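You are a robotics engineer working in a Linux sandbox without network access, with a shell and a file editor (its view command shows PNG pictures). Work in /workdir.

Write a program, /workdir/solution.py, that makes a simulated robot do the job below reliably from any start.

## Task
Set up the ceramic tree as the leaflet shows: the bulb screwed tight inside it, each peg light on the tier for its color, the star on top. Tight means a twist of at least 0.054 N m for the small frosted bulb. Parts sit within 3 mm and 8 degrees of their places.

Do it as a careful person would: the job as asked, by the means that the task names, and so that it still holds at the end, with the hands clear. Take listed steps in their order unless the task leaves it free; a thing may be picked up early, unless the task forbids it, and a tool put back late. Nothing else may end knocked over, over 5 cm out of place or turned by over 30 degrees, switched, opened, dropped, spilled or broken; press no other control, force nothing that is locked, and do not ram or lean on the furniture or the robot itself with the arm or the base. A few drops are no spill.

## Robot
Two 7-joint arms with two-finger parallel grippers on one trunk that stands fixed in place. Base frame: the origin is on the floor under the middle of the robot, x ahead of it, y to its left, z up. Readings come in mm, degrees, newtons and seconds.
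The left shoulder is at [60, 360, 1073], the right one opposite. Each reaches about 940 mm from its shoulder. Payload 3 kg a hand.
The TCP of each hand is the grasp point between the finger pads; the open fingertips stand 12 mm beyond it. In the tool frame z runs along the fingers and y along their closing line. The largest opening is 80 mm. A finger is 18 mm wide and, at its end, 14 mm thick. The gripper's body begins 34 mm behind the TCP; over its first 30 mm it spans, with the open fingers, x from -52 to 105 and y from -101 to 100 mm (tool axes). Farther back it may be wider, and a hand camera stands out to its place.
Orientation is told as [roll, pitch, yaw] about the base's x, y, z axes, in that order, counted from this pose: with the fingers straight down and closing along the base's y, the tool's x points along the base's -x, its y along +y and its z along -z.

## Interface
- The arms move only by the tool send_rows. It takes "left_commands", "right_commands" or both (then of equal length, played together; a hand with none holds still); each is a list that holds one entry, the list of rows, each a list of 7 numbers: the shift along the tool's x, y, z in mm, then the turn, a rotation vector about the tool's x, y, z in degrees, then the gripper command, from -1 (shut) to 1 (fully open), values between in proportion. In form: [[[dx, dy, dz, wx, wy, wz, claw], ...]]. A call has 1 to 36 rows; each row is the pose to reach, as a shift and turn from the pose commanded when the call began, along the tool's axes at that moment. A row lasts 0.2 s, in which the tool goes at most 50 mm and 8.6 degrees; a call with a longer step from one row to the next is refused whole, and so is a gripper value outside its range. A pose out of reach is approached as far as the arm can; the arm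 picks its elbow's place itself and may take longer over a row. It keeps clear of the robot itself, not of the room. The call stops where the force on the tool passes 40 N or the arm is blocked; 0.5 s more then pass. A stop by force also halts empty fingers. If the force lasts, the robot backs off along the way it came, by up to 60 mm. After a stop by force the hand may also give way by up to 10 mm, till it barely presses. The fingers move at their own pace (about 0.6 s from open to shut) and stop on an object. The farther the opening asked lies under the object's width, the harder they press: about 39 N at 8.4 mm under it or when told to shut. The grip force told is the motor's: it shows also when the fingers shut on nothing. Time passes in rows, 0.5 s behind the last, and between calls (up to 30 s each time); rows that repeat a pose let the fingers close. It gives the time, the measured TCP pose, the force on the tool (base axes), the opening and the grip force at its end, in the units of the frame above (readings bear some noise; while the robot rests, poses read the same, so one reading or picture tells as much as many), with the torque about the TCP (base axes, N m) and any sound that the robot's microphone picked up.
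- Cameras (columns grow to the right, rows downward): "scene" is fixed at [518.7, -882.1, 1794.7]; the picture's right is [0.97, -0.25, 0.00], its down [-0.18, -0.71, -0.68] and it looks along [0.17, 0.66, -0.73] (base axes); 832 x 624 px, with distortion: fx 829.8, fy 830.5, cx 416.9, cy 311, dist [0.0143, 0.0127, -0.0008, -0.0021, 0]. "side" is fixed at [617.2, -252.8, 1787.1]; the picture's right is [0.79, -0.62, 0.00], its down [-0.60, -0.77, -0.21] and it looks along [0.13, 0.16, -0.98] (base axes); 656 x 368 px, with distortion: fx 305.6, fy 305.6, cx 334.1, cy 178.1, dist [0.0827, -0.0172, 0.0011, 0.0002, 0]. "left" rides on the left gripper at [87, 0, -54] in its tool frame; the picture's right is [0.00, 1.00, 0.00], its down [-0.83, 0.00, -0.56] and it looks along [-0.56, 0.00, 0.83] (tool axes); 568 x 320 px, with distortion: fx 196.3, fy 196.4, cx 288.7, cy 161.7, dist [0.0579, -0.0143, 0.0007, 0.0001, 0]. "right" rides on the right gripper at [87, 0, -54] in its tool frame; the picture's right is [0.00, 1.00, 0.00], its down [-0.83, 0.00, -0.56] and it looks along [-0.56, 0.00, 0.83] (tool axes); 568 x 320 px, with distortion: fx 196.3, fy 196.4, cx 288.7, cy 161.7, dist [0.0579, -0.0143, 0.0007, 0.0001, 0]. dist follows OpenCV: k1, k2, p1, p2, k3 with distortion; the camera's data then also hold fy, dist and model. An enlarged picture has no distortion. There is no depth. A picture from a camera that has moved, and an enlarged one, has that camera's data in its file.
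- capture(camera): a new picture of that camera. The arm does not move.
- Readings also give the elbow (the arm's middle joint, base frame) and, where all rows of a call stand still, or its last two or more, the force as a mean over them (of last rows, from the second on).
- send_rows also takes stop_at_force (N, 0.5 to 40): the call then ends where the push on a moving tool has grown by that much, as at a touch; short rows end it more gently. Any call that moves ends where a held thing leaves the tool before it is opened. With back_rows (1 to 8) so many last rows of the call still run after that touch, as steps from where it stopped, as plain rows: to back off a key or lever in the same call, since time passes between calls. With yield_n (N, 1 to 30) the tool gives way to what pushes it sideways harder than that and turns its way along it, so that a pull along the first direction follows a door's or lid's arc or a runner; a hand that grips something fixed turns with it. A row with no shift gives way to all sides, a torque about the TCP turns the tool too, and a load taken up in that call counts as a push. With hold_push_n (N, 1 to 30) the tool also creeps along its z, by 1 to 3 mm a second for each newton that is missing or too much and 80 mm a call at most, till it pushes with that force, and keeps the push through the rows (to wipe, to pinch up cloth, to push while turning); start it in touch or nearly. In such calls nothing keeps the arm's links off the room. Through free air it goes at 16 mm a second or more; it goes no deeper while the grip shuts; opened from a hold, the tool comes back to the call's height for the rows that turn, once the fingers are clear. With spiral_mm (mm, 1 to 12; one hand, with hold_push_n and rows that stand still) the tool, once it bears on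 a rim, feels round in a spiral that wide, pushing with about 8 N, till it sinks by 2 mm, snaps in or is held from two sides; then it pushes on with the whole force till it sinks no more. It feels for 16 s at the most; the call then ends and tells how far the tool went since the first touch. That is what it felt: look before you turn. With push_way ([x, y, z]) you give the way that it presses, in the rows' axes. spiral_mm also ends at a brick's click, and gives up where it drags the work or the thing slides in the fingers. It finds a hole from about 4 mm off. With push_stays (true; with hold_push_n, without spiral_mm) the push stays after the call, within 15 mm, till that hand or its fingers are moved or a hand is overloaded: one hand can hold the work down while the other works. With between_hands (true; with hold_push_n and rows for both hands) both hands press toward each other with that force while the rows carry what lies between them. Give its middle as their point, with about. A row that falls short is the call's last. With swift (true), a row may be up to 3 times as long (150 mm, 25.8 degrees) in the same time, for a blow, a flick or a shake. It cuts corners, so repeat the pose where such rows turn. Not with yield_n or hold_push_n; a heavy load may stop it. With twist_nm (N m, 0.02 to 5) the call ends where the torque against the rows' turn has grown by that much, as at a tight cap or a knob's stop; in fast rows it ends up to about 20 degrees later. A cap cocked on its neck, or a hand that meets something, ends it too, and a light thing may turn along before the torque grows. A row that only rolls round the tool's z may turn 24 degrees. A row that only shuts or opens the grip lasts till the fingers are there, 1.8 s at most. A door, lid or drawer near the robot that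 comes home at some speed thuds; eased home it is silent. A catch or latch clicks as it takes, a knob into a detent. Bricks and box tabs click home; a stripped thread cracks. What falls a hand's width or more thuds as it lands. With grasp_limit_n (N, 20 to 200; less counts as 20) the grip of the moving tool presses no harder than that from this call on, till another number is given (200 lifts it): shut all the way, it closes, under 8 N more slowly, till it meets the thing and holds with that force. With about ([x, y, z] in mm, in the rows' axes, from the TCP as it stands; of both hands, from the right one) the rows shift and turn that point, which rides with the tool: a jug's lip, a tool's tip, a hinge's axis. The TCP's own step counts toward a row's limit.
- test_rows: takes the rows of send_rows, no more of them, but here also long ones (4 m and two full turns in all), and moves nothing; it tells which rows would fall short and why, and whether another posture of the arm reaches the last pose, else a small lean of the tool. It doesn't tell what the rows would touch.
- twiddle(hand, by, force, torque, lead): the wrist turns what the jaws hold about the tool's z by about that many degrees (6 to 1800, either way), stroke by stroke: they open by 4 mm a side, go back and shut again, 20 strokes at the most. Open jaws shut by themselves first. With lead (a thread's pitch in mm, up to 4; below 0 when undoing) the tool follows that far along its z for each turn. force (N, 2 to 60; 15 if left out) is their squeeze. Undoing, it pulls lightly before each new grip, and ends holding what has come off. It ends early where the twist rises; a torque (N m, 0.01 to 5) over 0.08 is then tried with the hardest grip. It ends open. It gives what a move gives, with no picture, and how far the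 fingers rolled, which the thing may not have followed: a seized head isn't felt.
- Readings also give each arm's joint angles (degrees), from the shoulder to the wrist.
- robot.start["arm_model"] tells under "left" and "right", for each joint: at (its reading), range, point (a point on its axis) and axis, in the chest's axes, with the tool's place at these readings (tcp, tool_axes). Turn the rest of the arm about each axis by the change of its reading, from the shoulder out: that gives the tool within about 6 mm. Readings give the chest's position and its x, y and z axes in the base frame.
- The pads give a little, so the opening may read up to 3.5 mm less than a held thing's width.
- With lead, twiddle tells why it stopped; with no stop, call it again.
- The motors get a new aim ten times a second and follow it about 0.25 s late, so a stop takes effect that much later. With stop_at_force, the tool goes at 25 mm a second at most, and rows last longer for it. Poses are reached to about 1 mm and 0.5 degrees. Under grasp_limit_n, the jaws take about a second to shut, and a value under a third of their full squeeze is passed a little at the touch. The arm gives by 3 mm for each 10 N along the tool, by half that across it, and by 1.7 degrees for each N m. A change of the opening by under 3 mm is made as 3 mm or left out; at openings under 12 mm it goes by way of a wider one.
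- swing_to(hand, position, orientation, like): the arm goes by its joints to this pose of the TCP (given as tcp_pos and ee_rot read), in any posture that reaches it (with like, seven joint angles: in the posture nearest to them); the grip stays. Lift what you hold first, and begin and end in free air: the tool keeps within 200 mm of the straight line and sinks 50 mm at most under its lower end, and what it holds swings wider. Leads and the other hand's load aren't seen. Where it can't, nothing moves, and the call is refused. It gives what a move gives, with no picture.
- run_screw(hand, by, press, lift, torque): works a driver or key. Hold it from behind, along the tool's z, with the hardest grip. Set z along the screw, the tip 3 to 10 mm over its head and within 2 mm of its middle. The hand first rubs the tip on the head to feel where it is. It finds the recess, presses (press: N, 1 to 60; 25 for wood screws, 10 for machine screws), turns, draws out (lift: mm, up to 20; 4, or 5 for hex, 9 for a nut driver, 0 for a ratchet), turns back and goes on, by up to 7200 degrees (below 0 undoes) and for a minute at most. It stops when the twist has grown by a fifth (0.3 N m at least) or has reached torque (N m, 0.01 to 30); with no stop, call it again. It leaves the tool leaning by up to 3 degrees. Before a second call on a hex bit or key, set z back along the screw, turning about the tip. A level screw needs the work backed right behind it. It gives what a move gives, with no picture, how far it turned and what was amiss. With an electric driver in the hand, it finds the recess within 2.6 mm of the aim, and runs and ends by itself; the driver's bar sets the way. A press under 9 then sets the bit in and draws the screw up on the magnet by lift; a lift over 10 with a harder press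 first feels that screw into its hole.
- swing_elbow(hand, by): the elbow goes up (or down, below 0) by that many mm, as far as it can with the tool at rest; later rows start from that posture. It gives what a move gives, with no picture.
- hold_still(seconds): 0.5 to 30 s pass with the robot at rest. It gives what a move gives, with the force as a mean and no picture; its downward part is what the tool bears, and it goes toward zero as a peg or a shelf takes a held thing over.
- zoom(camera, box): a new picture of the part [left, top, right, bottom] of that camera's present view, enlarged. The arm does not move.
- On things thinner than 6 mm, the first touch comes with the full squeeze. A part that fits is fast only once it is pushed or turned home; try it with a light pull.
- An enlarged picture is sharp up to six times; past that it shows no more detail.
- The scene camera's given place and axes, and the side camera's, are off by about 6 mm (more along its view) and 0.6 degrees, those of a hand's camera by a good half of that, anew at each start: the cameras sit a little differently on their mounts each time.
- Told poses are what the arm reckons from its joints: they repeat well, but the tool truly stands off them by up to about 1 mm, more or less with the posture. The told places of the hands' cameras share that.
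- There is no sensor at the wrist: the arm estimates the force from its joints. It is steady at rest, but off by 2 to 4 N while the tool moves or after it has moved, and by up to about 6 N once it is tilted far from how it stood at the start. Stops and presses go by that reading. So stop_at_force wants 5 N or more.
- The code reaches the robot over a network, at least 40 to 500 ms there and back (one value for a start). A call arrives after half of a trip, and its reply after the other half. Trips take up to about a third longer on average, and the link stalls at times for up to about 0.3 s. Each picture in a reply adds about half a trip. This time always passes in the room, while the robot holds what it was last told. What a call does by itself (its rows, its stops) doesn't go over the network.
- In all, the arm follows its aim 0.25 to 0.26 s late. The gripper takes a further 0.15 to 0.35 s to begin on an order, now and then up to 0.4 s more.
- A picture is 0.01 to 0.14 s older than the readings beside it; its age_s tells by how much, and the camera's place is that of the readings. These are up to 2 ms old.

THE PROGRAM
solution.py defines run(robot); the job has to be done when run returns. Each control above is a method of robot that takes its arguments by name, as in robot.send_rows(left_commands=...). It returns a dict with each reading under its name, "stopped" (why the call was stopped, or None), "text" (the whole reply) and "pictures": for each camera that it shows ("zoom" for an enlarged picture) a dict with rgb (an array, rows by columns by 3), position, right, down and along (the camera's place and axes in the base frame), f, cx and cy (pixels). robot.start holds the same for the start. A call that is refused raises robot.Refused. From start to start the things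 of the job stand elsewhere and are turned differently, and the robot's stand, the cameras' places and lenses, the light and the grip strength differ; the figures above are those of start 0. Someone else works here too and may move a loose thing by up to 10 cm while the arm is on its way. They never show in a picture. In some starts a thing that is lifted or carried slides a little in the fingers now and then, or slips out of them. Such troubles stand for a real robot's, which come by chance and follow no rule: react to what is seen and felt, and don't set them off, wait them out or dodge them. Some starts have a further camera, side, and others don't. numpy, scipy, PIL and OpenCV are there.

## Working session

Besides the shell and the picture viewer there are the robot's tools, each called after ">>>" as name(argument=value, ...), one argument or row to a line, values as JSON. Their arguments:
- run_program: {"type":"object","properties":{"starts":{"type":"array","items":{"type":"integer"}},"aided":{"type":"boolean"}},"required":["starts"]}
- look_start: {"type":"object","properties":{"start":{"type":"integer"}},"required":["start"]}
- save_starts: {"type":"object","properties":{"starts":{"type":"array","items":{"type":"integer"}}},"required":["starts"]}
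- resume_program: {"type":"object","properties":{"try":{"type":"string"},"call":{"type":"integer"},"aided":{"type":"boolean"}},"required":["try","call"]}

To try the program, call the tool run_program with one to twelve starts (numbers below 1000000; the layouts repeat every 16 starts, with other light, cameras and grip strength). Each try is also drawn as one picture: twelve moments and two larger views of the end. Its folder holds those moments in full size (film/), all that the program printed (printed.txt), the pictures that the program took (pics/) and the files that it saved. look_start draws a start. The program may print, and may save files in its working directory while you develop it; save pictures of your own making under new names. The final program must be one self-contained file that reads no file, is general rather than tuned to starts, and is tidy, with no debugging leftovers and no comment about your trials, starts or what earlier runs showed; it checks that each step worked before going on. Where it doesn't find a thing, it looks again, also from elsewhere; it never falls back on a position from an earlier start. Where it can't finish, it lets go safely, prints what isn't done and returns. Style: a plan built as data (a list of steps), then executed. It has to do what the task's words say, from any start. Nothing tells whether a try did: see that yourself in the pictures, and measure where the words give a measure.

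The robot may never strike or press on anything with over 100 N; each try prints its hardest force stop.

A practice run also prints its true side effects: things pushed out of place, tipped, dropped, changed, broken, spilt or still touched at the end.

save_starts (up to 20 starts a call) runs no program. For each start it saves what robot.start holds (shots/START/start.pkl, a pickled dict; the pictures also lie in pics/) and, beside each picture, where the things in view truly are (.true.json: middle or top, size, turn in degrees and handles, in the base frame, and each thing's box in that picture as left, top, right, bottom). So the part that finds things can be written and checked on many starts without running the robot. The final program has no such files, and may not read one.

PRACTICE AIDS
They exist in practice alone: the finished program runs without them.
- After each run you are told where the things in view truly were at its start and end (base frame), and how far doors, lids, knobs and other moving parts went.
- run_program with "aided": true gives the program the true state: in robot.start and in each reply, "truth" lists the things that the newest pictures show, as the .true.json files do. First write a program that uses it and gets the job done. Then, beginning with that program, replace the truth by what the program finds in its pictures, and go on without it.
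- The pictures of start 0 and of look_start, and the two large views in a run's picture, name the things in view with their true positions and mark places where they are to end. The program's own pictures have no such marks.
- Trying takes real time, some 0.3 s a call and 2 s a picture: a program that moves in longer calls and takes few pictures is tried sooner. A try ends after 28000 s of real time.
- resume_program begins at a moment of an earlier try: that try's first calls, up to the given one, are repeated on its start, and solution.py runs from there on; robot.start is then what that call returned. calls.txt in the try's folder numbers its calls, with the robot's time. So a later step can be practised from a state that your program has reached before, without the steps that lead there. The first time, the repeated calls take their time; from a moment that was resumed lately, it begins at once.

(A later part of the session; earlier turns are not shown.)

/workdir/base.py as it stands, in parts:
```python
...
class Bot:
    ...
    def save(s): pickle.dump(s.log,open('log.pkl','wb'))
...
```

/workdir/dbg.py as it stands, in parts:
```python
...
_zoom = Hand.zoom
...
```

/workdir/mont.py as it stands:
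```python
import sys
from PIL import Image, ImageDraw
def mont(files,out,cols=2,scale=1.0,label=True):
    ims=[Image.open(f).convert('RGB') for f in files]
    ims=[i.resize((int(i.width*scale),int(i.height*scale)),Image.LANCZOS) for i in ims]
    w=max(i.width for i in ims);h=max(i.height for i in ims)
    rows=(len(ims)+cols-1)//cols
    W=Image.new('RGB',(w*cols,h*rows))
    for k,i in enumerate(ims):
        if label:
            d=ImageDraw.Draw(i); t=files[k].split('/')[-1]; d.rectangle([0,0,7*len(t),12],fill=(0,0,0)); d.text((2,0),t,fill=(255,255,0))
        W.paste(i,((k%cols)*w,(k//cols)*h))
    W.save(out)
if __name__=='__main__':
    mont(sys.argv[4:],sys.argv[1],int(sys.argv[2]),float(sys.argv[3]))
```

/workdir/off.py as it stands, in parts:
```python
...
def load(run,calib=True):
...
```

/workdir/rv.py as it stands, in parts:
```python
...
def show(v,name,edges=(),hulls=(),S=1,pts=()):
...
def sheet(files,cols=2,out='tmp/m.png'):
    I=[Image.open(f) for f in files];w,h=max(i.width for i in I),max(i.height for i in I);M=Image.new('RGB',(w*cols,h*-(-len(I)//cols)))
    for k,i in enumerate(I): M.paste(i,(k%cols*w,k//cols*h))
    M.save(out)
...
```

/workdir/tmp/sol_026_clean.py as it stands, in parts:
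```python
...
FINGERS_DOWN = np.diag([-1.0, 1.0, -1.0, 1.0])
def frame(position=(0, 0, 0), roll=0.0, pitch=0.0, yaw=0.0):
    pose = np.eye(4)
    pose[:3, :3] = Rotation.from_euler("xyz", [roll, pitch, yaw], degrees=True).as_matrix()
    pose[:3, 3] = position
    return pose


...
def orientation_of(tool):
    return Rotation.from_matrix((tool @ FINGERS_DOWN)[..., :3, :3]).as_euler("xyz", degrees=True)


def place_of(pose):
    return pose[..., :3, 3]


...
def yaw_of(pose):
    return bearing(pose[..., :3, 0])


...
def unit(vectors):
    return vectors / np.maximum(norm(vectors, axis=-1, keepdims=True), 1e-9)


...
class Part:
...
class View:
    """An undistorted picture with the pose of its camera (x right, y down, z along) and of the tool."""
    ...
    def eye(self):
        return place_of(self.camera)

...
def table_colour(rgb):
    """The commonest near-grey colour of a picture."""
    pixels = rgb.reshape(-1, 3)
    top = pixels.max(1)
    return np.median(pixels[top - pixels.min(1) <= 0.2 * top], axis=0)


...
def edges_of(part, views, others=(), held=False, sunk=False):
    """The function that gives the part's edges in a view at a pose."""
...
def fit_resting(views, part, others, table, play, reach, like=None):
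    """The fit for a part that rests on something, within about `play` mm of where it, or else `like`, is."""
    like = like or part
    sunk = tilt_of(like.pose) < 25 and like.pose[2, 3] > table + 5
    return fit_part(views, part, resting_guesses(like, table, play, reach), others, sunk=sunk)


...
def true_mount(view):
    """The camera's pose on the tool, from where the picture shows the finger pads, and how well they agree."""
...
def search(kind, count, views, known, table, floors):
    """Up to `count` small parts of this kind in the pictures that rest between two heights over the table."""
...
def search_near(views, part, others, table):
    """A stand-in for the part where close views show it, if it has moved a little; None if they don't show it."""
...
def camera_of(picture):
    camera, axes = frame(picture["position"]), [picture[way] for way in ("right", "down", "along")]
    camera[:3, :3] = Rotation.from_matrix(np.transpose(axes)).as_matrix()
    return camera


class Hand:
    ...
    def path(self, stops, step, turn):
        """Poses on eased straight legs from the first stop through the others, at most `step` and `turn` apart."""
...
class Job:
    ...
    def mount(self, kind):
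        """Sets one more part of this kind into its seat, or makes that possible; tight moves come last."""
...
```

>>> run_program(
  starts=[3009,3002,3004,3011],
  aided=true,
)

```text
start 3009: the program ran to its end; ended at 858 s after 474 calls; force stops 0; side effects: none; picture: runs/027_start3009/film.png
truly, at the start (base frame, mm): white tree stand middle [822.0, -43.0, 774.0], turned -84.0 degrees; green ceramic tree middle [735.0, 166.0, 857.0], turned 4.0 degrees; red peg light middle [617.0, -314.0, 769.0], turned -92.0 degrees; red peg light middle [649.0, -37.0, 769.0], turned -86.0 degrees; red peg light middle [571.0, -127.0, 769.0], turned 128.0 degrees; red peg light middle [725.0, -220.0, 780.0], turned 180.0 degrees; red peg light middle [741.0, -367.0, 769.0], turned -122.0 degrees; yellow peg light middle [617.0, -218.0, 769.0], turned -130.0 degrees; yellow peg light middle [775.0, -220.0, 780.0], turned 180.0 degrees; yellow peg light middle [836.0, -315.0, 769.0], turned 54.0 degrees; yellow peg light middle [725.0, -270.0, 780.0], turned -180.0 degrees; blue peg light middle [644.0, -8.0, 769.0], turned 164.0 degrees; blue peg light middle [658.0, -91.0, 769.0], turned 94.0 degrees; blue peg light middle [775.0, -270.0, 780.0], turned -180.0 degrees; gold tree star middle [601.0, 177.0, 791.0], turned -92.0 degrees; small frosted bulb middle [612.0, 344.0, 762.0], turned 52.0 degrees
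truly, at the end (base frame, mm): white tree stand middle [643.0, 15.0, 774.0], turned -115.0 degrees; green ceramic tree middle [642.0, 15.0, 882.0], turned -84.0 degrees; red peg light middle [612.0, 87.0, 830.0], turned 140.0 degrees; red peg light middle [702.0, 67.0, 830.0], turned 158.0 degrees; red peg light middle [566.0, 8.0, 830.0], turned 57.0 degrees; red peg light middle [627.0, -61.0, 830.0], turned 153.0 degrees; red peg light middle [711.0, -24.0, 830.0], turned -63.0 degrees; yellow peg light middle [598.0, 52.0, 876.0], turned -125.0 degrees; yellow peg light middle [688.0, -21.0, 876.0], turned -129.0 degrees; yellow peg light middle [680.0, 60.0, 876.0], turned -164.0 degrees; yellow peg light middle [607.0, -30.0, 876.0], turned -100.0 degrees; blue peg light middle [605.0, 11.0, 920.0], turned 80.0 degrees; blue peg light middle [666.0, -17.0, 920.0], turned 144.0 degrees; blue peg light middle [659.0, 50.0, 920.0], turned -52.0 degrees; gold tree star middle [643.0, 15.0, 999.0], turned -84.0 degrees; small frosted bulb middle [643.0, 15.0, 811.0], turned -178.0 degrees
The tree is set up.

start 3002: the program ran to its end; ended at 998 s after 487 calls; force stops 0; side effects: none; picture: runs/027_start3002/film.png
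truly, at the start (base frame, mm): white tree stand middle [842.0, 88.0, 774.0], turned -177.0 degrees; green ceramic tree middle [758.0, 373.0, 857.0], turned -69.0 degrees; red peg light middle [619.0, 33.0, 769.0], turned 11.0 degrees; red peg light middle [584.0, -206.0, 769.0], turned -72.0 degrees; red peg light middle [607.0, -1.0, 769.0], turned 115.0 degrees; red peg light middle [715.0, -113.0, 780.0], turned 178.0 degrees; red peg light middle [565.0, 141.0, 769.0], turned 4.0 degrees; yellow peg light middle [622.0, -243.0, 769.0], turned 26.0 degrees; yellow peg light middle [765.0, -115.0, 780.0], turned 178.0 degrees; yellow peg light middle [679.0, 93.0, 769.0], turned -157.0 degrees; yellow peg light middle [713.0, -163.0, 780.0], turned 178.0 degrees; blue peg light middle [713.0, 35.0, 769.0], turned -58.0 degrees; blue peg light middle [565.0, 27.0, 769.0], turned 67.0 degrees; blue peg light middle [763.0, -165.0, 780.0], turned 178.0 degrees; gold tree star middle [680.0, 259.0, 791.0], turned -68.0 degrees; small frosted bulb middle [590.0, 360.0, 762.0], turned -164.0 degrees
truly, at the end (base frame, mm): white tree stand middle [712.0, 106.0, 774.0], turned 163.0 degrees; green ceramic tree middle [712.0, 105.0, 882.0], turned -107.0 degrees; red peg light middle [639.0, 128.0, 830.0], turned -37.0 degrees; red peg light middle [759.0, 42.0, 830.0], turned -52.0 degrees; red peg light middle [668.0, 41.0, 830.0], turned 80.0 degrees; red peg light middle [787.0, 130.0, 830.0], turned 46.0 degrees; red peg light middle [712.0, 183.0, 830.0], turned -33.0 degrees; yellow peg light middle [764.0, 132.0, 876.0], turned -51.0 degrees; yellow peg light middle [740.0, 54.0, 876.0], turned -141.0 degrees; yellow peg light middle [662.0, 78.0, 876.0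], turned -160.0 degrees; yellow peg light middle [686.0, 156.0, 876.0], turned 174.0 degrees; blue peg light middle [742.0, 131.0, 920.0], turned -106.0 degrees; blue peg light middle [675.0, 117.0, 920.0], turned 51.0 degrees; blue peg light middle [721.0, 67.0, 920.0], turned -170.0 degrees; gold tree star middle [713.0, 105.0, 999.0], turned -108.0 degrees; small frosted bulb middle [712.0, 106.0, 811.0], turned 129.0 degrees
The tree is set up.

start 3004: the program ran to its end; ended at 909 s after 475 calls; force stops 0; side effects: none; picture: runs/027_start3004/film.png
truly, at the start (base frame, mm): white tree stand middle [829.0, 50.0, 774.0], turned -72.0 degrees; green ceramic tree middle [751.0, 294.0, 857.0], turned -112.0 degrees; red peg light middle [656.0, -67.0, 769.0], turned -98.0 degrees; red peg light middle [639.0, 77.0, 769.0], turned -30.0 degrees; red peg light middle [586.0, -156.0, 769.0], turned 67.0 degrees; red peg light middle [725.0, -170.0, 780.0], turned 180.0 degrees; red peg light middle [675.0, 101.0, 769.0], turned 8.0 degrees; yellow peg light middle [561.0, -126.0, 769.0], turned -128.0 degrees; yellow peg light middle [775.0, -170.0, 780.0], turned 180.0 degrees; yellow peg light middle [669.0, 28.0, 769.0], turned 88.0 degrees; yellow peg light middle [725.0, -220.0, 780.0], turned -180.0 degrees; blue peg light middle [676.0, -13.0, 769.0], turned -37.0 degrees; blue peg light middle [617.0, -78.0, 769.0], turned 139.0 degrees; blue peg light middle [775.0, -220.0, 780.0], turned -180.0 degrees; gold tree star middle [619.0, 298.0, 791.0], turned -110.0 degrees; small frosted bulb middle [593.0, 427.0, 761.0], turned 162.0 degrees
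truly, at the end (base frame, mm): white tree stand middle [771.0, 83.0, 774.0], turned -105.0 degrees; green ceramic tree middle [769.0, 82.0, 882.0], turned -15.0 degrees; red peg light middle [830.0, 132.0, 830.0], turned 107.0 degrees; red peg light middle [750.0, 8.0, 830.0], turned 45.0 degrees; red peg light middle [742.0, 156.0, 830.0], turned -85.0 degrees; red peg light middle [692.0, 79.0, 830.0], turned -136.0 degrees; red peg light middle [835.0, 41.0, 830.0], turned 127.0 degrees; yellow peg light middle [799.0, 33.0, 876.0], turned 108.0 degrees; yellow peg light middle [741.0, 133.0, 876.0], turned 30.0 degrees; yellow peg light middle [820.0, 112.0, 876.0], turned -62.0 degrees; yellow peg light middle [720.0, 54.0, 876.0], turned 120.0 degrees; blue peg light middle [742.0, 111.0, 920.0], turned -97.0 degrees; blue peg light middle [807.0, 93.0, 920.0], turned 65.0 degrees; blue peg light middle [760.0, 46.0, 920.0], turned 166.0 degrees; gold tree star middle [770.0, 83.0, 999.0], turned 165.0 degrees; small frosted bulb middle [771.0, 83.0, 811.0], turned -72.0 degrees
Could not set the star on top: the tree part is not where it was.
The tree is set up.

start 3011: the program ran to its end; ended at 976 s after 472 calls; force stops 0; side effects: none; picture: runs/027_start3011/film.png
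truly, at the start (base frame, mm): white tree stand middle [848.0, 74.0, 774.0], turned -133.0 degrees; green ceramic tree middle [782.0, 289.0, 857.0], turned -102.0 degrees; red peg light middle [647.0, -208.0, 769.0], turned 59.0 degrees; red peg light middle [819.0, -268.0, 769.0], turned 103.0 degrees; red peg light middle [656.0, 4.0, 769.0], turned -15.0 degrees; red peg light middle [725.0, -120.0, 780.0], turned 180.0 degrees; red peg light middle [645.0, -256.0, 769.0], turned -9.0 degrees; yellow peg light middle [719.0, 99.0, 769.0], turned 109.0 degrees; yellow peg light middle [775.0, -120.0, 780.0], turned 180.0 degrees; yellow peg light middle [562.0, 82.0, 769.0], turned 164.0 degrees; yellow peg light middle [725.0, -170.0, 780.0], turned -180.0 degrees; blue peg light middle [577.0, -110.0, 769.0], turned 147.0 degrees; blue peg light middle [603.0, 21.0, 769.0], turned -71.0 degrees; blue peg light middle [775.0, -170.0, 780.0], turned -180.0 degrees; gold tree star middle [619.0, 281.0, 791.0], turned -89.0 degrees; small frosted bulb middle [616.0, 197.0, 761.0], turned -66.0 degrees
truly, at the end (base frame, mm): white tree stand middle [714.0, 103.0, 774.0], turned 141.0 degrees; green ceramic tree middle [716.0, 103.0, 882.0], turned 111.0 degrees; red peg light middle [787.0, 132.0, 830.0], turned -161.0 degrees; red peg light middle [673.0, 37.0, 830.0], turned 100.0 degrees; red peg light middle [639.0, 122.0, 830.0], turned -110.0 degrees; red peg light middle [711.0, 181.0, 830.0], turned 79.0 degrees; red peg light middle [764.0, 43.0, 830.0], turned -180.0 degrees; yellow peg light middle [691.0, 50.0, 876.0], turned 93.0 degrees; yellow peg light middle [738.0, 156.0, 876.0], turned 81.0 degrees; yellow peg light middle [662.0, 126.0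, 876.0], turned 140.0 degrees; yellow peg light middle [768.0, 80.0, 876.0], turned 35.0 degrees; blue peg light middle [751.0, 117.0, 920.0], turned 64.0 degrees; blue peg light middle [684.0, 127.0, 920.0], turned -170.0 degrees; blue peg light middle [709.0, 65.0, 920.0], turned -158.0 degrees; gold tree star middle [715.0, 103.0, 999.0], turned -69.0 degrees; small frosted bulb middle [714.0, 103.0, 811.0], turned -134.0 degrees
The tree is set up.
```

```bash
cd /workdir; ls runs/026_start3009/pics | sed -n 8,14p; cat runs/026_start3009/pics/$(ls runs/026_start3009/pics | grep json | tail -1); cat > pv.py <<'EOF'
"""pv.py RUN -> list surveys;  pv.py RUN a b -> montage of the pictures a..b"""
import sys,glob,json,numpy as np
from PIL import Image,ImageDraw
d=glob.glob(f'runs/{sys.argv[1]}*')[0]
P=[(f,json.load(open(f))) for f in sorted(glob.glob(d+'/pics/*zoom*.json'))]
num=lambda f:int(f.split('/')[-1].split('_')[0])
if len(sys.argv)==2:
    print([num(f) for f,j in P if j['position'][2]>1120 and abs(j['position'][1]-330)<25])
else:
    a,b=int(sys.argv[2]),int(sys.argv[3]); S=[(f,j) for f,j in P if a<=num(f)<=b]
    w=int(sys.argv[4]) if len(sys.argv)>4 else 400; n=1600//w; h=w*9//16
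    W=Image.new('RGB',(n*w,(len(S)+n-1)//n*h))
    for k,(f,j) in enumerate(S):
        im=Image.open(f[:-4]+'png').convert('RGB').resize((w,h)); ImageDraw.Draw(im).text((3,3),f"{num(f)} {np.round(j['position']).astype(int)}",fill=(255,0,255)); W.paste(im,(k%n*w,k//n*h))
    W.save('tmp/m.png')
EOF
for s in 3009 3002 3004 3011; do python3 pv.py 026_start$s; done; grep -nE "TROUBLE" runs/027_start3004/dbg.txt
```

```text
000_side.png
005_zoom.json
005_zoom.png
006_zoom.json
006_zoom.png
010_zoom.json
010_zoom.png
{"position": [614.0, -154.1, 1156.8], "right": [-0.9408, 0.339, -0.0033], "down": [0.2791, 0.7801, 0.5599], "along": [0.1924, 0.5258, -0.8286], "f": 402.9, "cx": 245.8, "cy": 156.0, "age_s": 0.019}[5, 6, 14, 75, 121, 416, 560, 692, 727]
[5, 6, 15, 402]
[5, 6, 15, 50]
[5, 6, 15, 84, 548]
521:[ 427  809.5] TROUBLE run:2226 | <lambda>:2204 | mount:2103 | <genexpr>:2103 | transfer:1988 | place:1996 | insert:1921 | locate:1800 the tree part is not where it was
```

```bash
cd /workdir; python3 pv.py 026_start3009 520 560 400; cp tmp/m.png tmp/m1.png; python3 pv.py 026_start3009 660 727 400; cp tmp/m.png tmp/m2.png; sed -n '530,560p' runs/026_start3009/calls.txt | tr '\n' ';'; echo; sed -n '660,727p' runs/026_start3009/calls.txt | tr '\n' ';'
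```

```text
530 1033.8 s zoom;531 1039.9 s send_rows;532 1041.6 s swing_to;533 1041.6 s test_rows;534 1046.4 s send_rows;535 1046.5 s zoom;536 1048.3 s send_rows;537 1048.3 s zoom;538 1053.4 s send_rows;539 1054.3 s send_rows;540 1056.3 s send_rows;541 1058.7 s send_rows;542 1063.5 s send_rows;543 1063.5 s zoom;544 1063.7 s zoom;545 1066.1 s send_rows;546 1066.2 s zoom;547 1067.5 s send_rows;548 1069.4 s send_rows;549 1069.5 s zoom;550 1071.1 s send_rows;551 1072.7 s send_rows;552 1074.7 s send_rows;553 1074.7 s zoom;554 1075.2 s test_rows;555 1078.2 s send_rows;556 1078.2 s zoom;557 1080.0 s send_rows;558 1080.1 s zoom;559 1082.1 s send_rows;560 1084.1 s send_rows;
660 1254.2 s send_rows;661 1256.5 s send_rows;662 1258.0 s send_rows;663 1259.6 s send_rows;664 1264.8 s send_rows;665 1266.6 s send_rows;666 1268.3 s send_rows;667 1269.8 s send_rows;668 1271.6 s send_rows;669 1276.2 s send_rows;670 1278.4 s send_rows;671 1278.4 s zoom;672 1281.0 s send_rows;673 1281.1 s zoom;674 1283.3 s send_rows;675 1283.4 s zoom;676 1286.8 s send_rows;677 1289.0 s send_rows;678 1289.0 s zoom;679 1291.6 s send_rows;680 1291.7 s zoom;681 1293.9 s send_rows;682 1293.9 s zoom;683 1299.9 s send_rows;684 1300.0 s zoom;685 1304.4 s send_rows;686 1304.4 s zoom;687 1308.8 s test_rows;688 1312.1 s send_rows;689 1312.2 s zoom;690 1314.0 s send_rows;691 1314.1 s zoom;692 1318.9 s send_rows;693 1321.1 s send_rows;694 1323.4 s send_rows;695 1327.6 s send_rows;696 1329.8 s send_rows;697 1332.0 s send_rows;698 1333.7 s send_rows;699 1335.7 s send_rows;700 1340.3 s send_rows;701 1340.3 s zoom;702 1344.8 s send_rows;703 1344.8 s zoom;704 1345.0 s test_rows;705 1348.4 s send_rows;706 1348.4 s zoom;707 1350.3 s send_rows;708 1350.3 s zoom;709 1355.1 s send_rows;710 1357.1 s send_rows;711 1359.5 s send_rows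;712 1364.3 s send_rows;713 1364.3 s zoom;714 1364.4 s zoom;715 1366.9 s send_rows;716 1366.9 s zoom;717 1368.2 s send_rows;718 1369.2 s send_rows;719 1371.2 s send_rows;720 1371.2 s zoom;721 1372.8 s send_rows;722 1374.6 s send_rows;723 1376.6 s send_rows;724 1376.7 s zoom;725 1383.1 s send_rows;726 1388.0 s swing_to;727 1388.1 s test_rows;
```

View /workdir/tmp/m1.png

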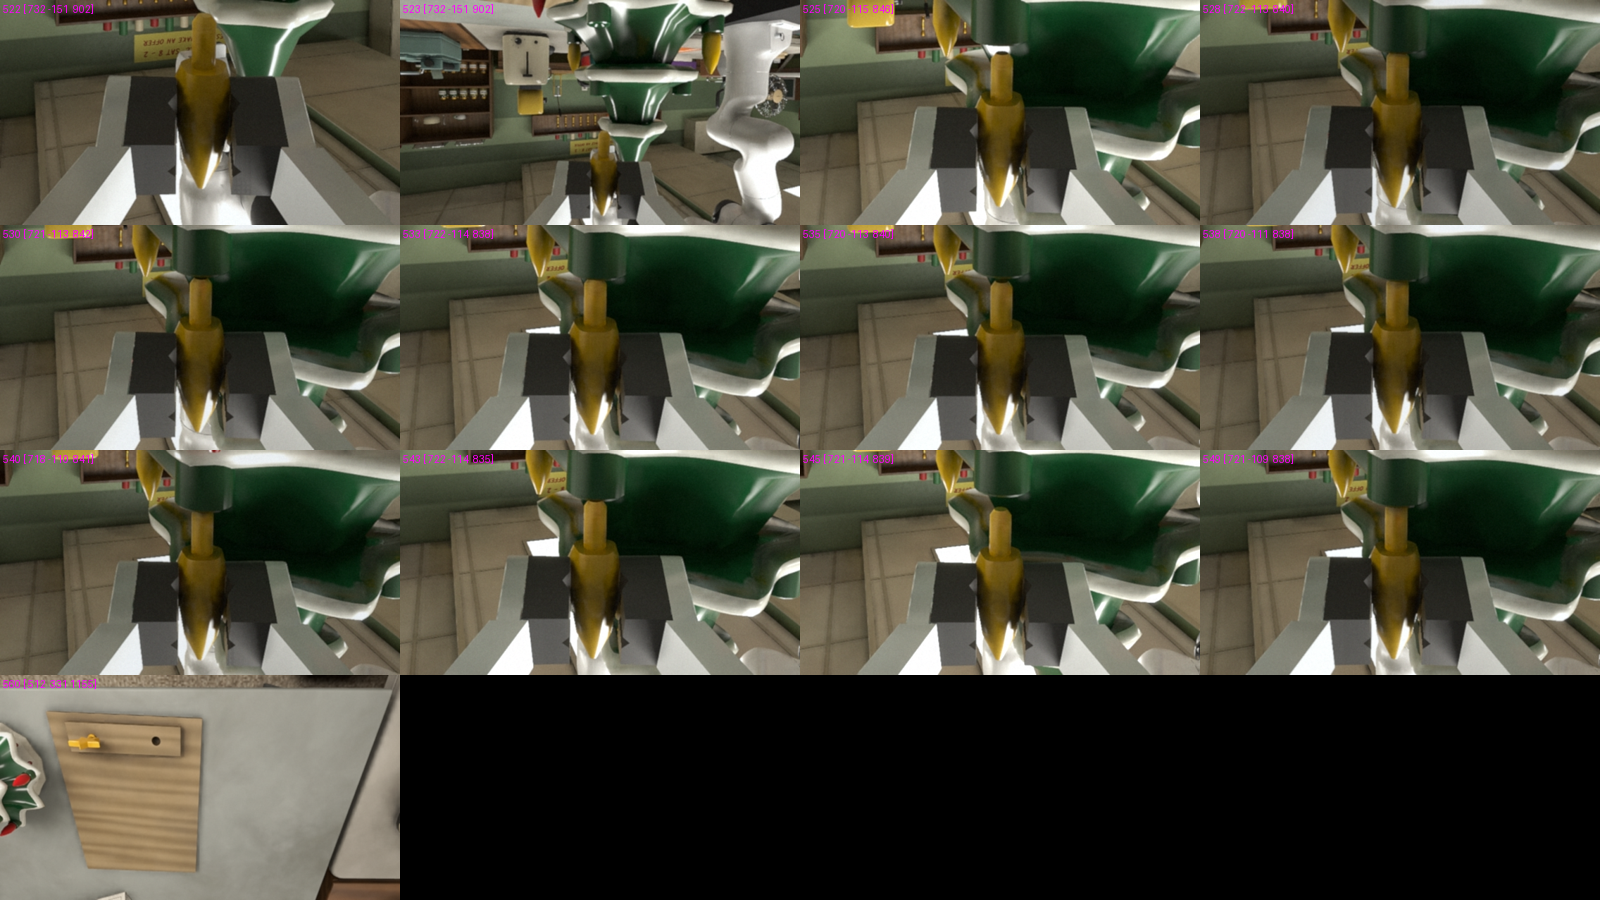

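View /workdir/tmp/m2.png

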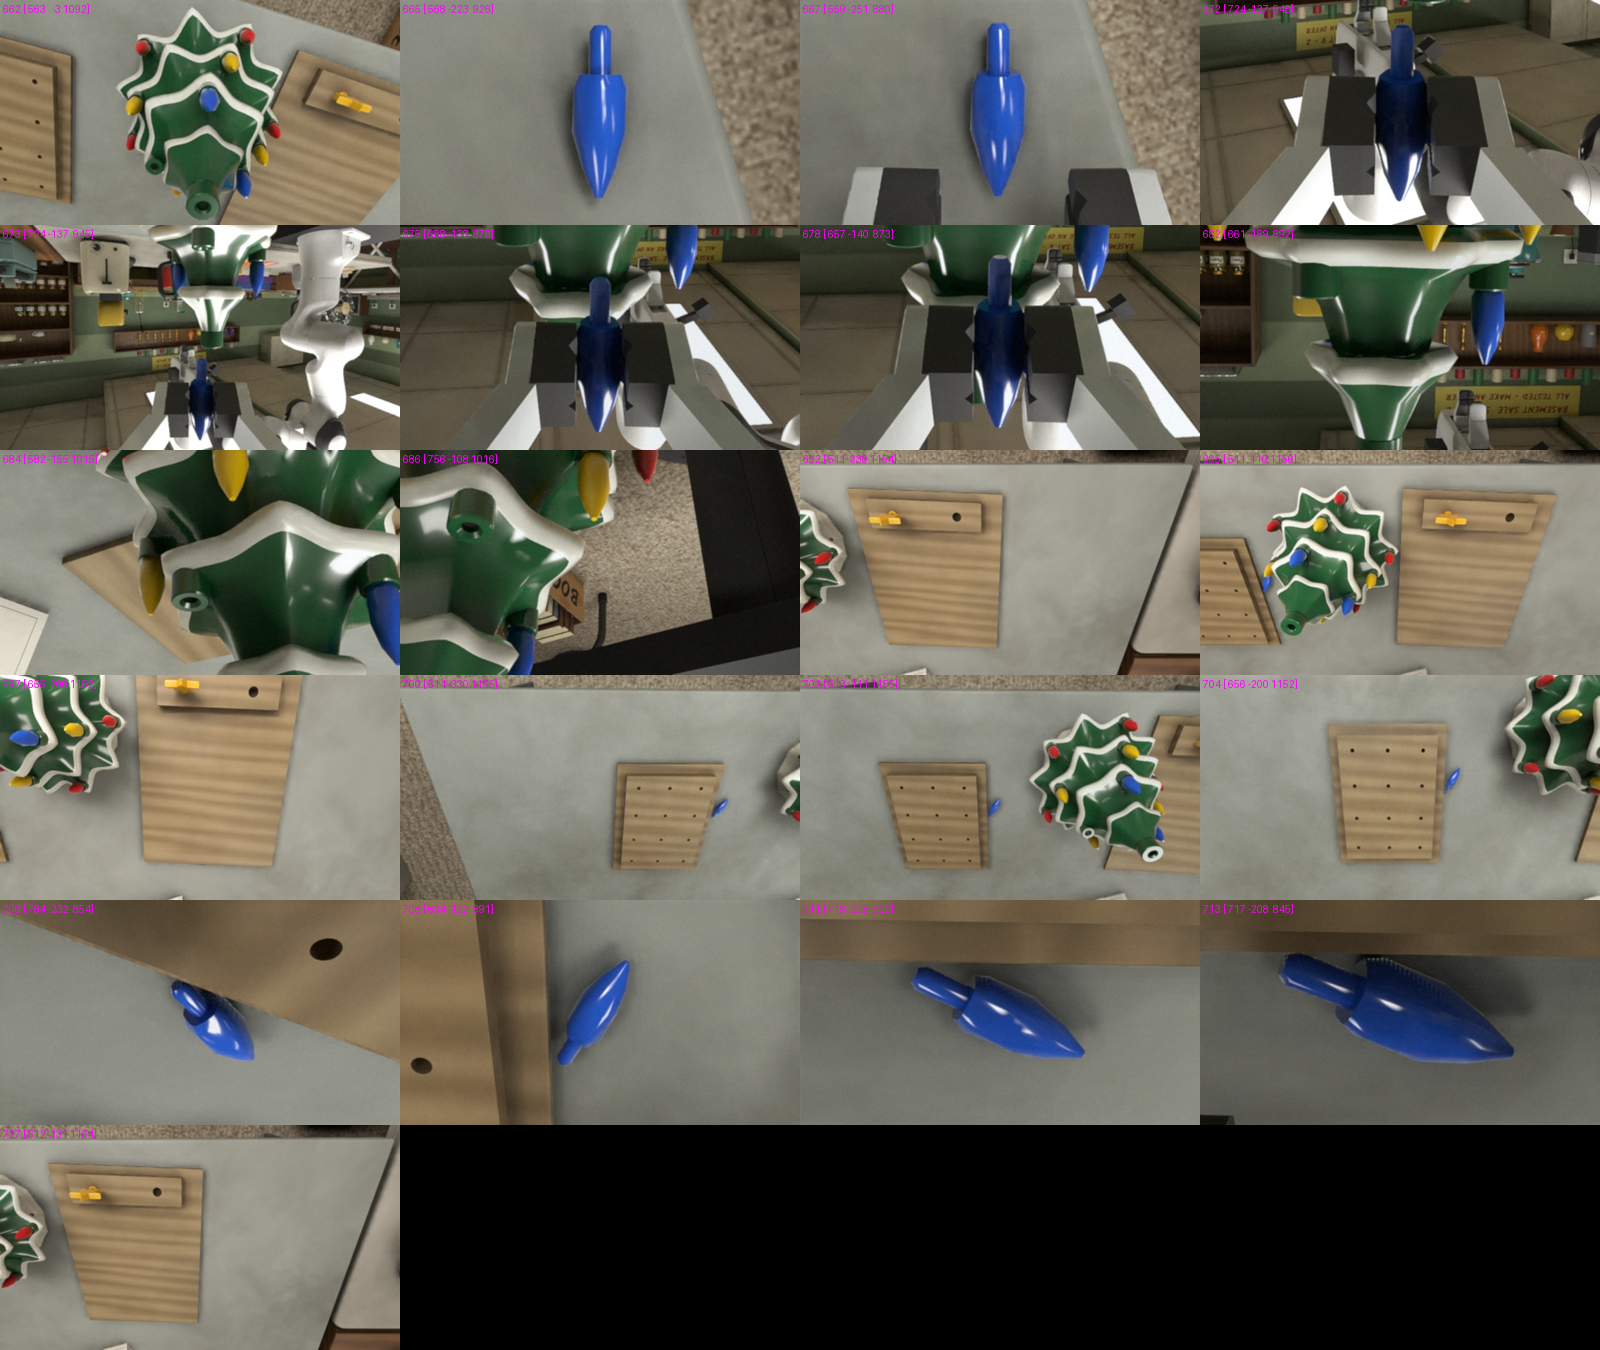

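```bash
cd /workdir; cat > t66.py <<'EOF'
import glob,re,numpy as np
for f in sorted(glob.glob('runs/02[1-7]_*/dbg.txt')):
    L=open(f).read().split('\n')
    idx=[i for i,l in enumerate(L) if 'MOVE' in l]+[len(L)]
    for i,j in zip(idx,idx[1:]):
        l=L[i]
        if 'seat lying' in l and 'bulb' not in l:
            S=L[i:j]
            o=re.findall(r'\[(.*?)\]',l)[-1].split()
            T=[(re.search(r'q ([\d.]+)',m).group(1),re.search(r'moved \[(.*?)\]',m).group(1),re.search(r'yaw (.*)',m).group(1)) for m in S if 'fit locate tree' in m]
            H=[m.split()[-1] for m in S if 'HEIGHT_OVER' in m]
            if T: print(f[5:18],l[:6],l.split('MOVE')[1].split()[1],'lean',o[1],H,' | '.join(f"{q} {' '.join(m.split())} {y}" for q,m,y in T[:4]))
EOF
python3 t66.py | cut -c1-230; cat rv.py | head -50
```

```text
021_start2000 [ 345  red lean -44.9 ['6.748'] 0.91 0.1 2.1 1. -174.5/-174.0 | 0.93 -0. 0.1 -0.1 -174.6/-174.0
021_start2000 [ 544  blue lean -45.1 ['6.107'] 0.89 0.2 1.1 1.3 125.0/125.0 | 0.88 0.1 0.1 0.1 125.1/125.0
021_start2001 [ 324  yellow lean -45. ['6.062'] 0.99 0.6 -0.1 0.6 -105.6/-106.0 | 0.99 0.1 -0.1 0.1 -105.6/-106.0
021_start2002 [ 316  red lean -59.9 ['9.641', '4.527'] 0.99 -0.2 -0.7 0.3 65.5/66.0 | 0.97 -0.1 -0.1 0.3 65.5/66.0 | 1.00 -0.5 -0.8 1.2 67.2/68.0
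021_start2002 [ 426  red lean -44.9 ['6.909'] 0.98 0.1 -0.5 -0.1 67.9/68.0 | 0.98 0. -0. -0.1 67.9/68.0
021_start2002 [ 528  yellow lean -45.1 ['6.838'] 0.92 0.1 0.6 1. -22.6/-22.0 | 0.94 -0.1 -0.1 -0.4 -22.4/-22.0
021_start2009 [ 320  red lean -60.1 ['5.362'] 0.95 -0.8 -0.1 3.8 -28.7/-28.0 | 0.92 -0. 0. 0.3 -28.7/-28.0
021_start2009 [ 547  blue lean -60.2 ['5.584'] 0.99 -0.1 -0.8 0.5 -88.2/-88.0 | 1.00 0.2 -0.3 -0.4 -88.8/-88.0
023_start2015 [ 292  red lean -45. ['6.756'] 0.95 -0.8 1.1 0.3 -147.9/-148.0 | 0.94 -0.1 0.1 -0.1 -147.7/-148.0
023_start2016 [ 240  red lean -53.2 ['4.180'] 0.89 -0.2 1.6 1.8 -107.1/-107.0 | 0.89 -0.2 -0. -0.3 -107.4/-107.0
023_start2016 [ 514  blue lean -53. ['6.927'] 0.77 -1. 0.3 1. 42.5/43.0 | 0.76 0.1 0.1 -0. 42.7/43.0
023_start2018 [ 347  red lean -44.8 ['6.822'] 0.95 0.2 -0.5 0.6 156.2/156.0 | 0.91 0. 0. -0.1 156.1/156.0
023_start2018 [ 409  yellow lean -45. ['7.294'] 0.91 -0.3 -1. 0.8 156.1/156.0 | 0.91 0. -0. 0. 156.1/156.0
023_start2022 [ 369  yellow lean -53. ['6.565'] 0.97 0.5 -0.8 1.5 -33.8/-33.0 | 0.97 -0. -0. 0. -33.7/-33.0
024_start2025 [ 268  red lean -45.1 ['6.580'] 0.92 0.8 -0.3 1.1 62.7/63.0 | 0.89 0. -0.1 -0.3 62.8/63.0
024_start2025 [ 322  red lean -45. ['6.641'] 0.80 -0.7 -0.3 0.6 -27.5/-27.0 | 0.84 -0.1 0.2 0. -27.4/-27.0
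024_start2030 [ 352  red lean -52.9 ['-4.261'] 0.94 0.7 0.5 0.5 -103.8/-104.0 | 0.94 0.1 -0.2 0.1 -104.1/-104.0
024_start2031 [ 317  red lean -45. ['6.415'] 0.95 1.5 -0.3 -0.9 -155.8/-156.0 | 0.93 -0. 0.1 0.1 -155.7/-156.0
024_start2032 [ 311  red lean -44.9 ['6.410'] 0.87 -0.4 0.4 0.3 -179.4/-179.0 | 0.89 -0.1 0.2 -0.2 -179.4/-179.0
024_start2032 [ 486  blue lean -53.1 ['6.527'] 0.68 0.3 -0. 0.1 120.9/121.0 | 0.68 0. -0. -0. 120.8/121.0
024_start2036 [ 330  red lean -59.8 ['5.672'] 1.00 -0.7 -0.8 1.8 -9.8/-9.0 | 1.00 0.2 -0.1 -0.4 -9.5/-9.0
024_start2036 [ 449  yellow lean -53. ['6.058'] 0.83 0.3 0.2 1.2 -99.5/-99.0 | 0.85 0.2 0.5 -0.4 -99.8/-99.0
"""offline replay of views saved by dbg.py"""
import sys,time,pickle,glob,json,os
exec(''.join(open(f).read() for f in sorted(glob.glob('src/*.py'))))
from PIL import Image,ImageDraw
from mont import mont
np.set_printoptions(precision=1,suppress=True,linewidth=190)
def kind(n):
    k=[c for c in('red','yellow','blue','stand','star','bulb') if c in n];return k[0] if k else 'tree'
HH={'stand':24,'tree':98.5,'star':29.5,'bulb':26.5}
class Run:
    def __init__(s,r):
        s.dir=glob.glob(f'runs/{r}*')[0] if not os.path.isdir(f'runs/{r}') else f'runs/{r}';s.d=pickle.load(open(s.dir+'/dbg.pkl','rb'));s.e={e['n']:e for e in s.d['views']}
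        s.files=dict(zip(s.e,sorted(glob.glob(s.dir+'/pics/*_zoom.png'),key=lambda f:int(os.path.basename(f).split('_')[0]))))
    def view(s,n):
        e=s.e[n];f=s.files[n];j=json.load(open(f[:-3]+'json'));rgb=np.array(Image.open(f).convert('RGB'))
        v=View(dict(rgb=rgb,f=j.get('f',j.get('fx')),cx=j['cx'],cy=j['cy']),e['camera'],e['tool'],e['gain'],e['opening'],e['load']);v.raw=rgb;v.n=n;v.e=e;return v
    def parts(s,n):
        L=s.e[n]['parts'];P=[Part(k,p) for k,p,b in L]
        for p,(_,_,b) in zip(P,L): p.base=None if b is None else P[b]
        return P
    def ground(s):
        g=Ground.__new__(Ground);g.__dict__.update(s.d['ground']);B=[]
        for b in g.boards: x=Board.__new__(Board);x.__dict__.update(b);B.append(x)
        g.boards=B;return g
    def err(s,n,k,pose):
        c=carry(pose,HH.get(k,19.5)*UP);T=[t for t in s.e[n]['truth'] if kind(t['name'])==k]
        if not T: return None
        t=min(T,key=lambda t:norm(c-t['centre']));return c-t['centre']
def show(v,name,edges=(),hulls=(),S=1,pts=()):
    im=Image.fromarray(v.raw);im=im.resize((int(im.width*S),int(im.height*S)),Image.LANCZOS);d=ImageDraw.Draw(im)
    for c,P,n in edges:
        for p in v.project(P): d.point(tuple((p+.5)*S),fill=(255,0,255))
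    for P in hulls:
        H=cv2.convexHull(v.project(P).astype(np.float32))[:,0];d.polygon([tuple((p+.5)*S) for p in H],outline=(0,255,255))
    for P in pts:
        p=(v.project(np.array(P))+.5)*S;d.ellipse([*(p-1.5),*(p+1.5)],fill=(0,255,0))
    d.text((3,3),str(v.n),fill=(255,255,0));im.save(f'tmp/{name}.png');return f'tmp/{name}.png'
def sheet(files,cols=2,out='tmp/m.png'):
    I=[Image.open(f) for f in files];w,h=max(i.width for i in I),max(i.height for i in I);M=Image.new('RGB',(w*cols,h*-(-len(I)//cols)))
    for k,i in enumerate(I): M.paste(i,(k%cols*w,k//cols*h))
    M.save(out)
if __name__=='__main__':
    R=Run(sys.argv[1]);N=list(map(int,sys.argv[2].split(',')));S=float(sys.argv[3]) if len(sys.argv)>3 else 1
    sheet([show(R.view(n),f'v{n}',S=S,hulls=hulls_of([p for p in R.parts(n) if p.kind in sys.argv[4].split(',')]) if len(sys.argv)>4 else ()) for n in N],2 if S>.6 else 3)
```

```bash
cd /workdir; cat > uv.py <<'EOF'
"""views of an unaided run from its saved pictures"""
from rv import *
NOM=np.eye(4);NOM[:3,3]=[87,0,-54];_d=unit(np.array([-0.83,0,-0.56]));NOM[:3,:3]=np.transpose([[0,1,0],_d,np.cross([0,1,0],_d)])
class URun:
    def __init__(s,r):
        s.dir=glob.glob(f'runs/{r}*')[0];s.nom={};s.mount={};s.gain={}
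        s.files={int(os.path.basename(f).split('_')[0]):f for f in sorted(glob.glob(s.dir+'/pics/*_zoom.png'))}
        N=list(s.files)
        for h,(a,b) in (('left',N[:2]),('right',N[2:4])):
            j=json.load(open(f'{s.dir}/pics/000_{h}.json'));c=camera_of(j)
            t=FINGERS_DOWN.copy();m=inv(t)@c;m[:3,3]=[87,0,-54];s.nom[h]=s.mount[h]=m
            s.gain[h]=1/table_colour(np.array(Image.open(s.files[a]).convert('RGB')).astype(np.float32))
            s.mount[h],q=true_mount(s.view(b,h,50));print(h,q,place_of(s.mount[h]))
    def view(s,n,h,opening,load=()):
        f=s.files[n];j=json.load(open(f[:-3]+'json'));rgb=np.array(Image.open(f).convert('RGB'))
        tool=camera_of(j)@inv(s.nom[h])
        v=View(dict(rgb=rgb,f=j['f'],cx=j['cx'],cy=j['cy']),tool@s.mount[h],tool,s.gain[h],opening,load);v.raw=rgb;v.n=n;return v
EOF
cat > t67.py <<'EOF'
from uv import *
U=URun('026_start3009')
stand=Part('stand',frame((645,18,750),yaw=-113));tree=Part('tree',frame((645,18,784),yaw=38),stand)
v=U.view(662,'left',35)
for h in('left','right'):
    v=U.view(662,h,35);p,q=fit_resting([v],tree,[stand,tree],750,3,4);print(h,q,place_of(p),yaw_of(p))
F=[]
for n in (672,673,675,678):
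    v=U.view(n,'right',11.3);print(n,place_of(v.tool),orientation_of(v.tool))
    if n==672: continue
    p,q=fit_resting([v],tree,[stand,tree],750,1.5,4);print(' fit',q,place_of(p),yaw_of(p),[len(e[1]) for e in edges_of(tree,[v],[])(v,tree.pose)])
    f=search_near([v],tree,[stand,tree],750);o,m=fit_resting([v],tree,[stand,tree],750,2,3,f);print(' near',m,place_of(o),yaw_of(o),[len(e[1]) for e in edges_of(tree,[v],[])(v,o)])
    F.append(show(v,f'v{n}',edges=list(edges_of(tree,[v],[])(v,tree.pose)),S=1.3));F.append(show(v,f'w{n}',edges=list(edges_of(tree,[v],[])(v,o)),S=1.3))
sheet(F,2)
EOF
python3 t67.py
```

```text
left 0.9765625 [ 85.3   1.2 -50.1]
right 1.0 [ 88.4  -3.9 -52.1]
left 0.989899 [648.2  24.  781.6] 37.6644319247182
right 0.99038583 [646.5  18.6 783.3] 37.620410640395924
672 [688.1 -54.4 992.9] [ -0.9 -59.9 114.2]
673 [688.1 -54.5 992.9] [ -0.9 -59.9 114.2]
 fit 0.525037 [644.1  18.9 785.7] 38.03878268094173 [44, 35, 0, 0]
 near 0.57639027 [643.    2.1 785.2] 50.59156051249432 [43, 31, 0, 0]
675 [647.3 -53.2 934.7] [ -2.5 -65.6  98.8]
 fit 0.6363636 [644.6  17.5 784.8] 36.309445201614764 [22, 0, 0, 0]
 near 0.6461792 [645.8  16.  783.9] 34.413748700485534 [18, 0, 0, 0]
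678 [647.1 -53.7 927.7] [ -2.5 -64.3  97.9]
 fit 0.20828766 [643.1  19.9 779.2] 36.94986805741941 [4, 0, 0, 0]
 near 0.27699515 [629.3  26.3 783.4] 34.78787963667663 [13, 0, 0, 0]
```

```bash
cd /workdir && ./mk.sh clean && cmp solution.py tmp/sol_026_clean.py && echo same && wc -l src/* && cat mk.sh
```

```text
2237 solution.py
same
   290 src/a_geometry.py
   317 src/b_vision.py
   266 src/c_search.py
   215 src/d_arms.py
   220 src/e_plan.py
   362 src/f_scene.py
   567 src/g_job.py
  2237 total
#!/bin/bash
cd /workdir; if [ "$1" = clean ]; then cat src/*.py > solution.py; else cat src/*.py dbg.py > solution.py; fi; wc -l solution.py
```

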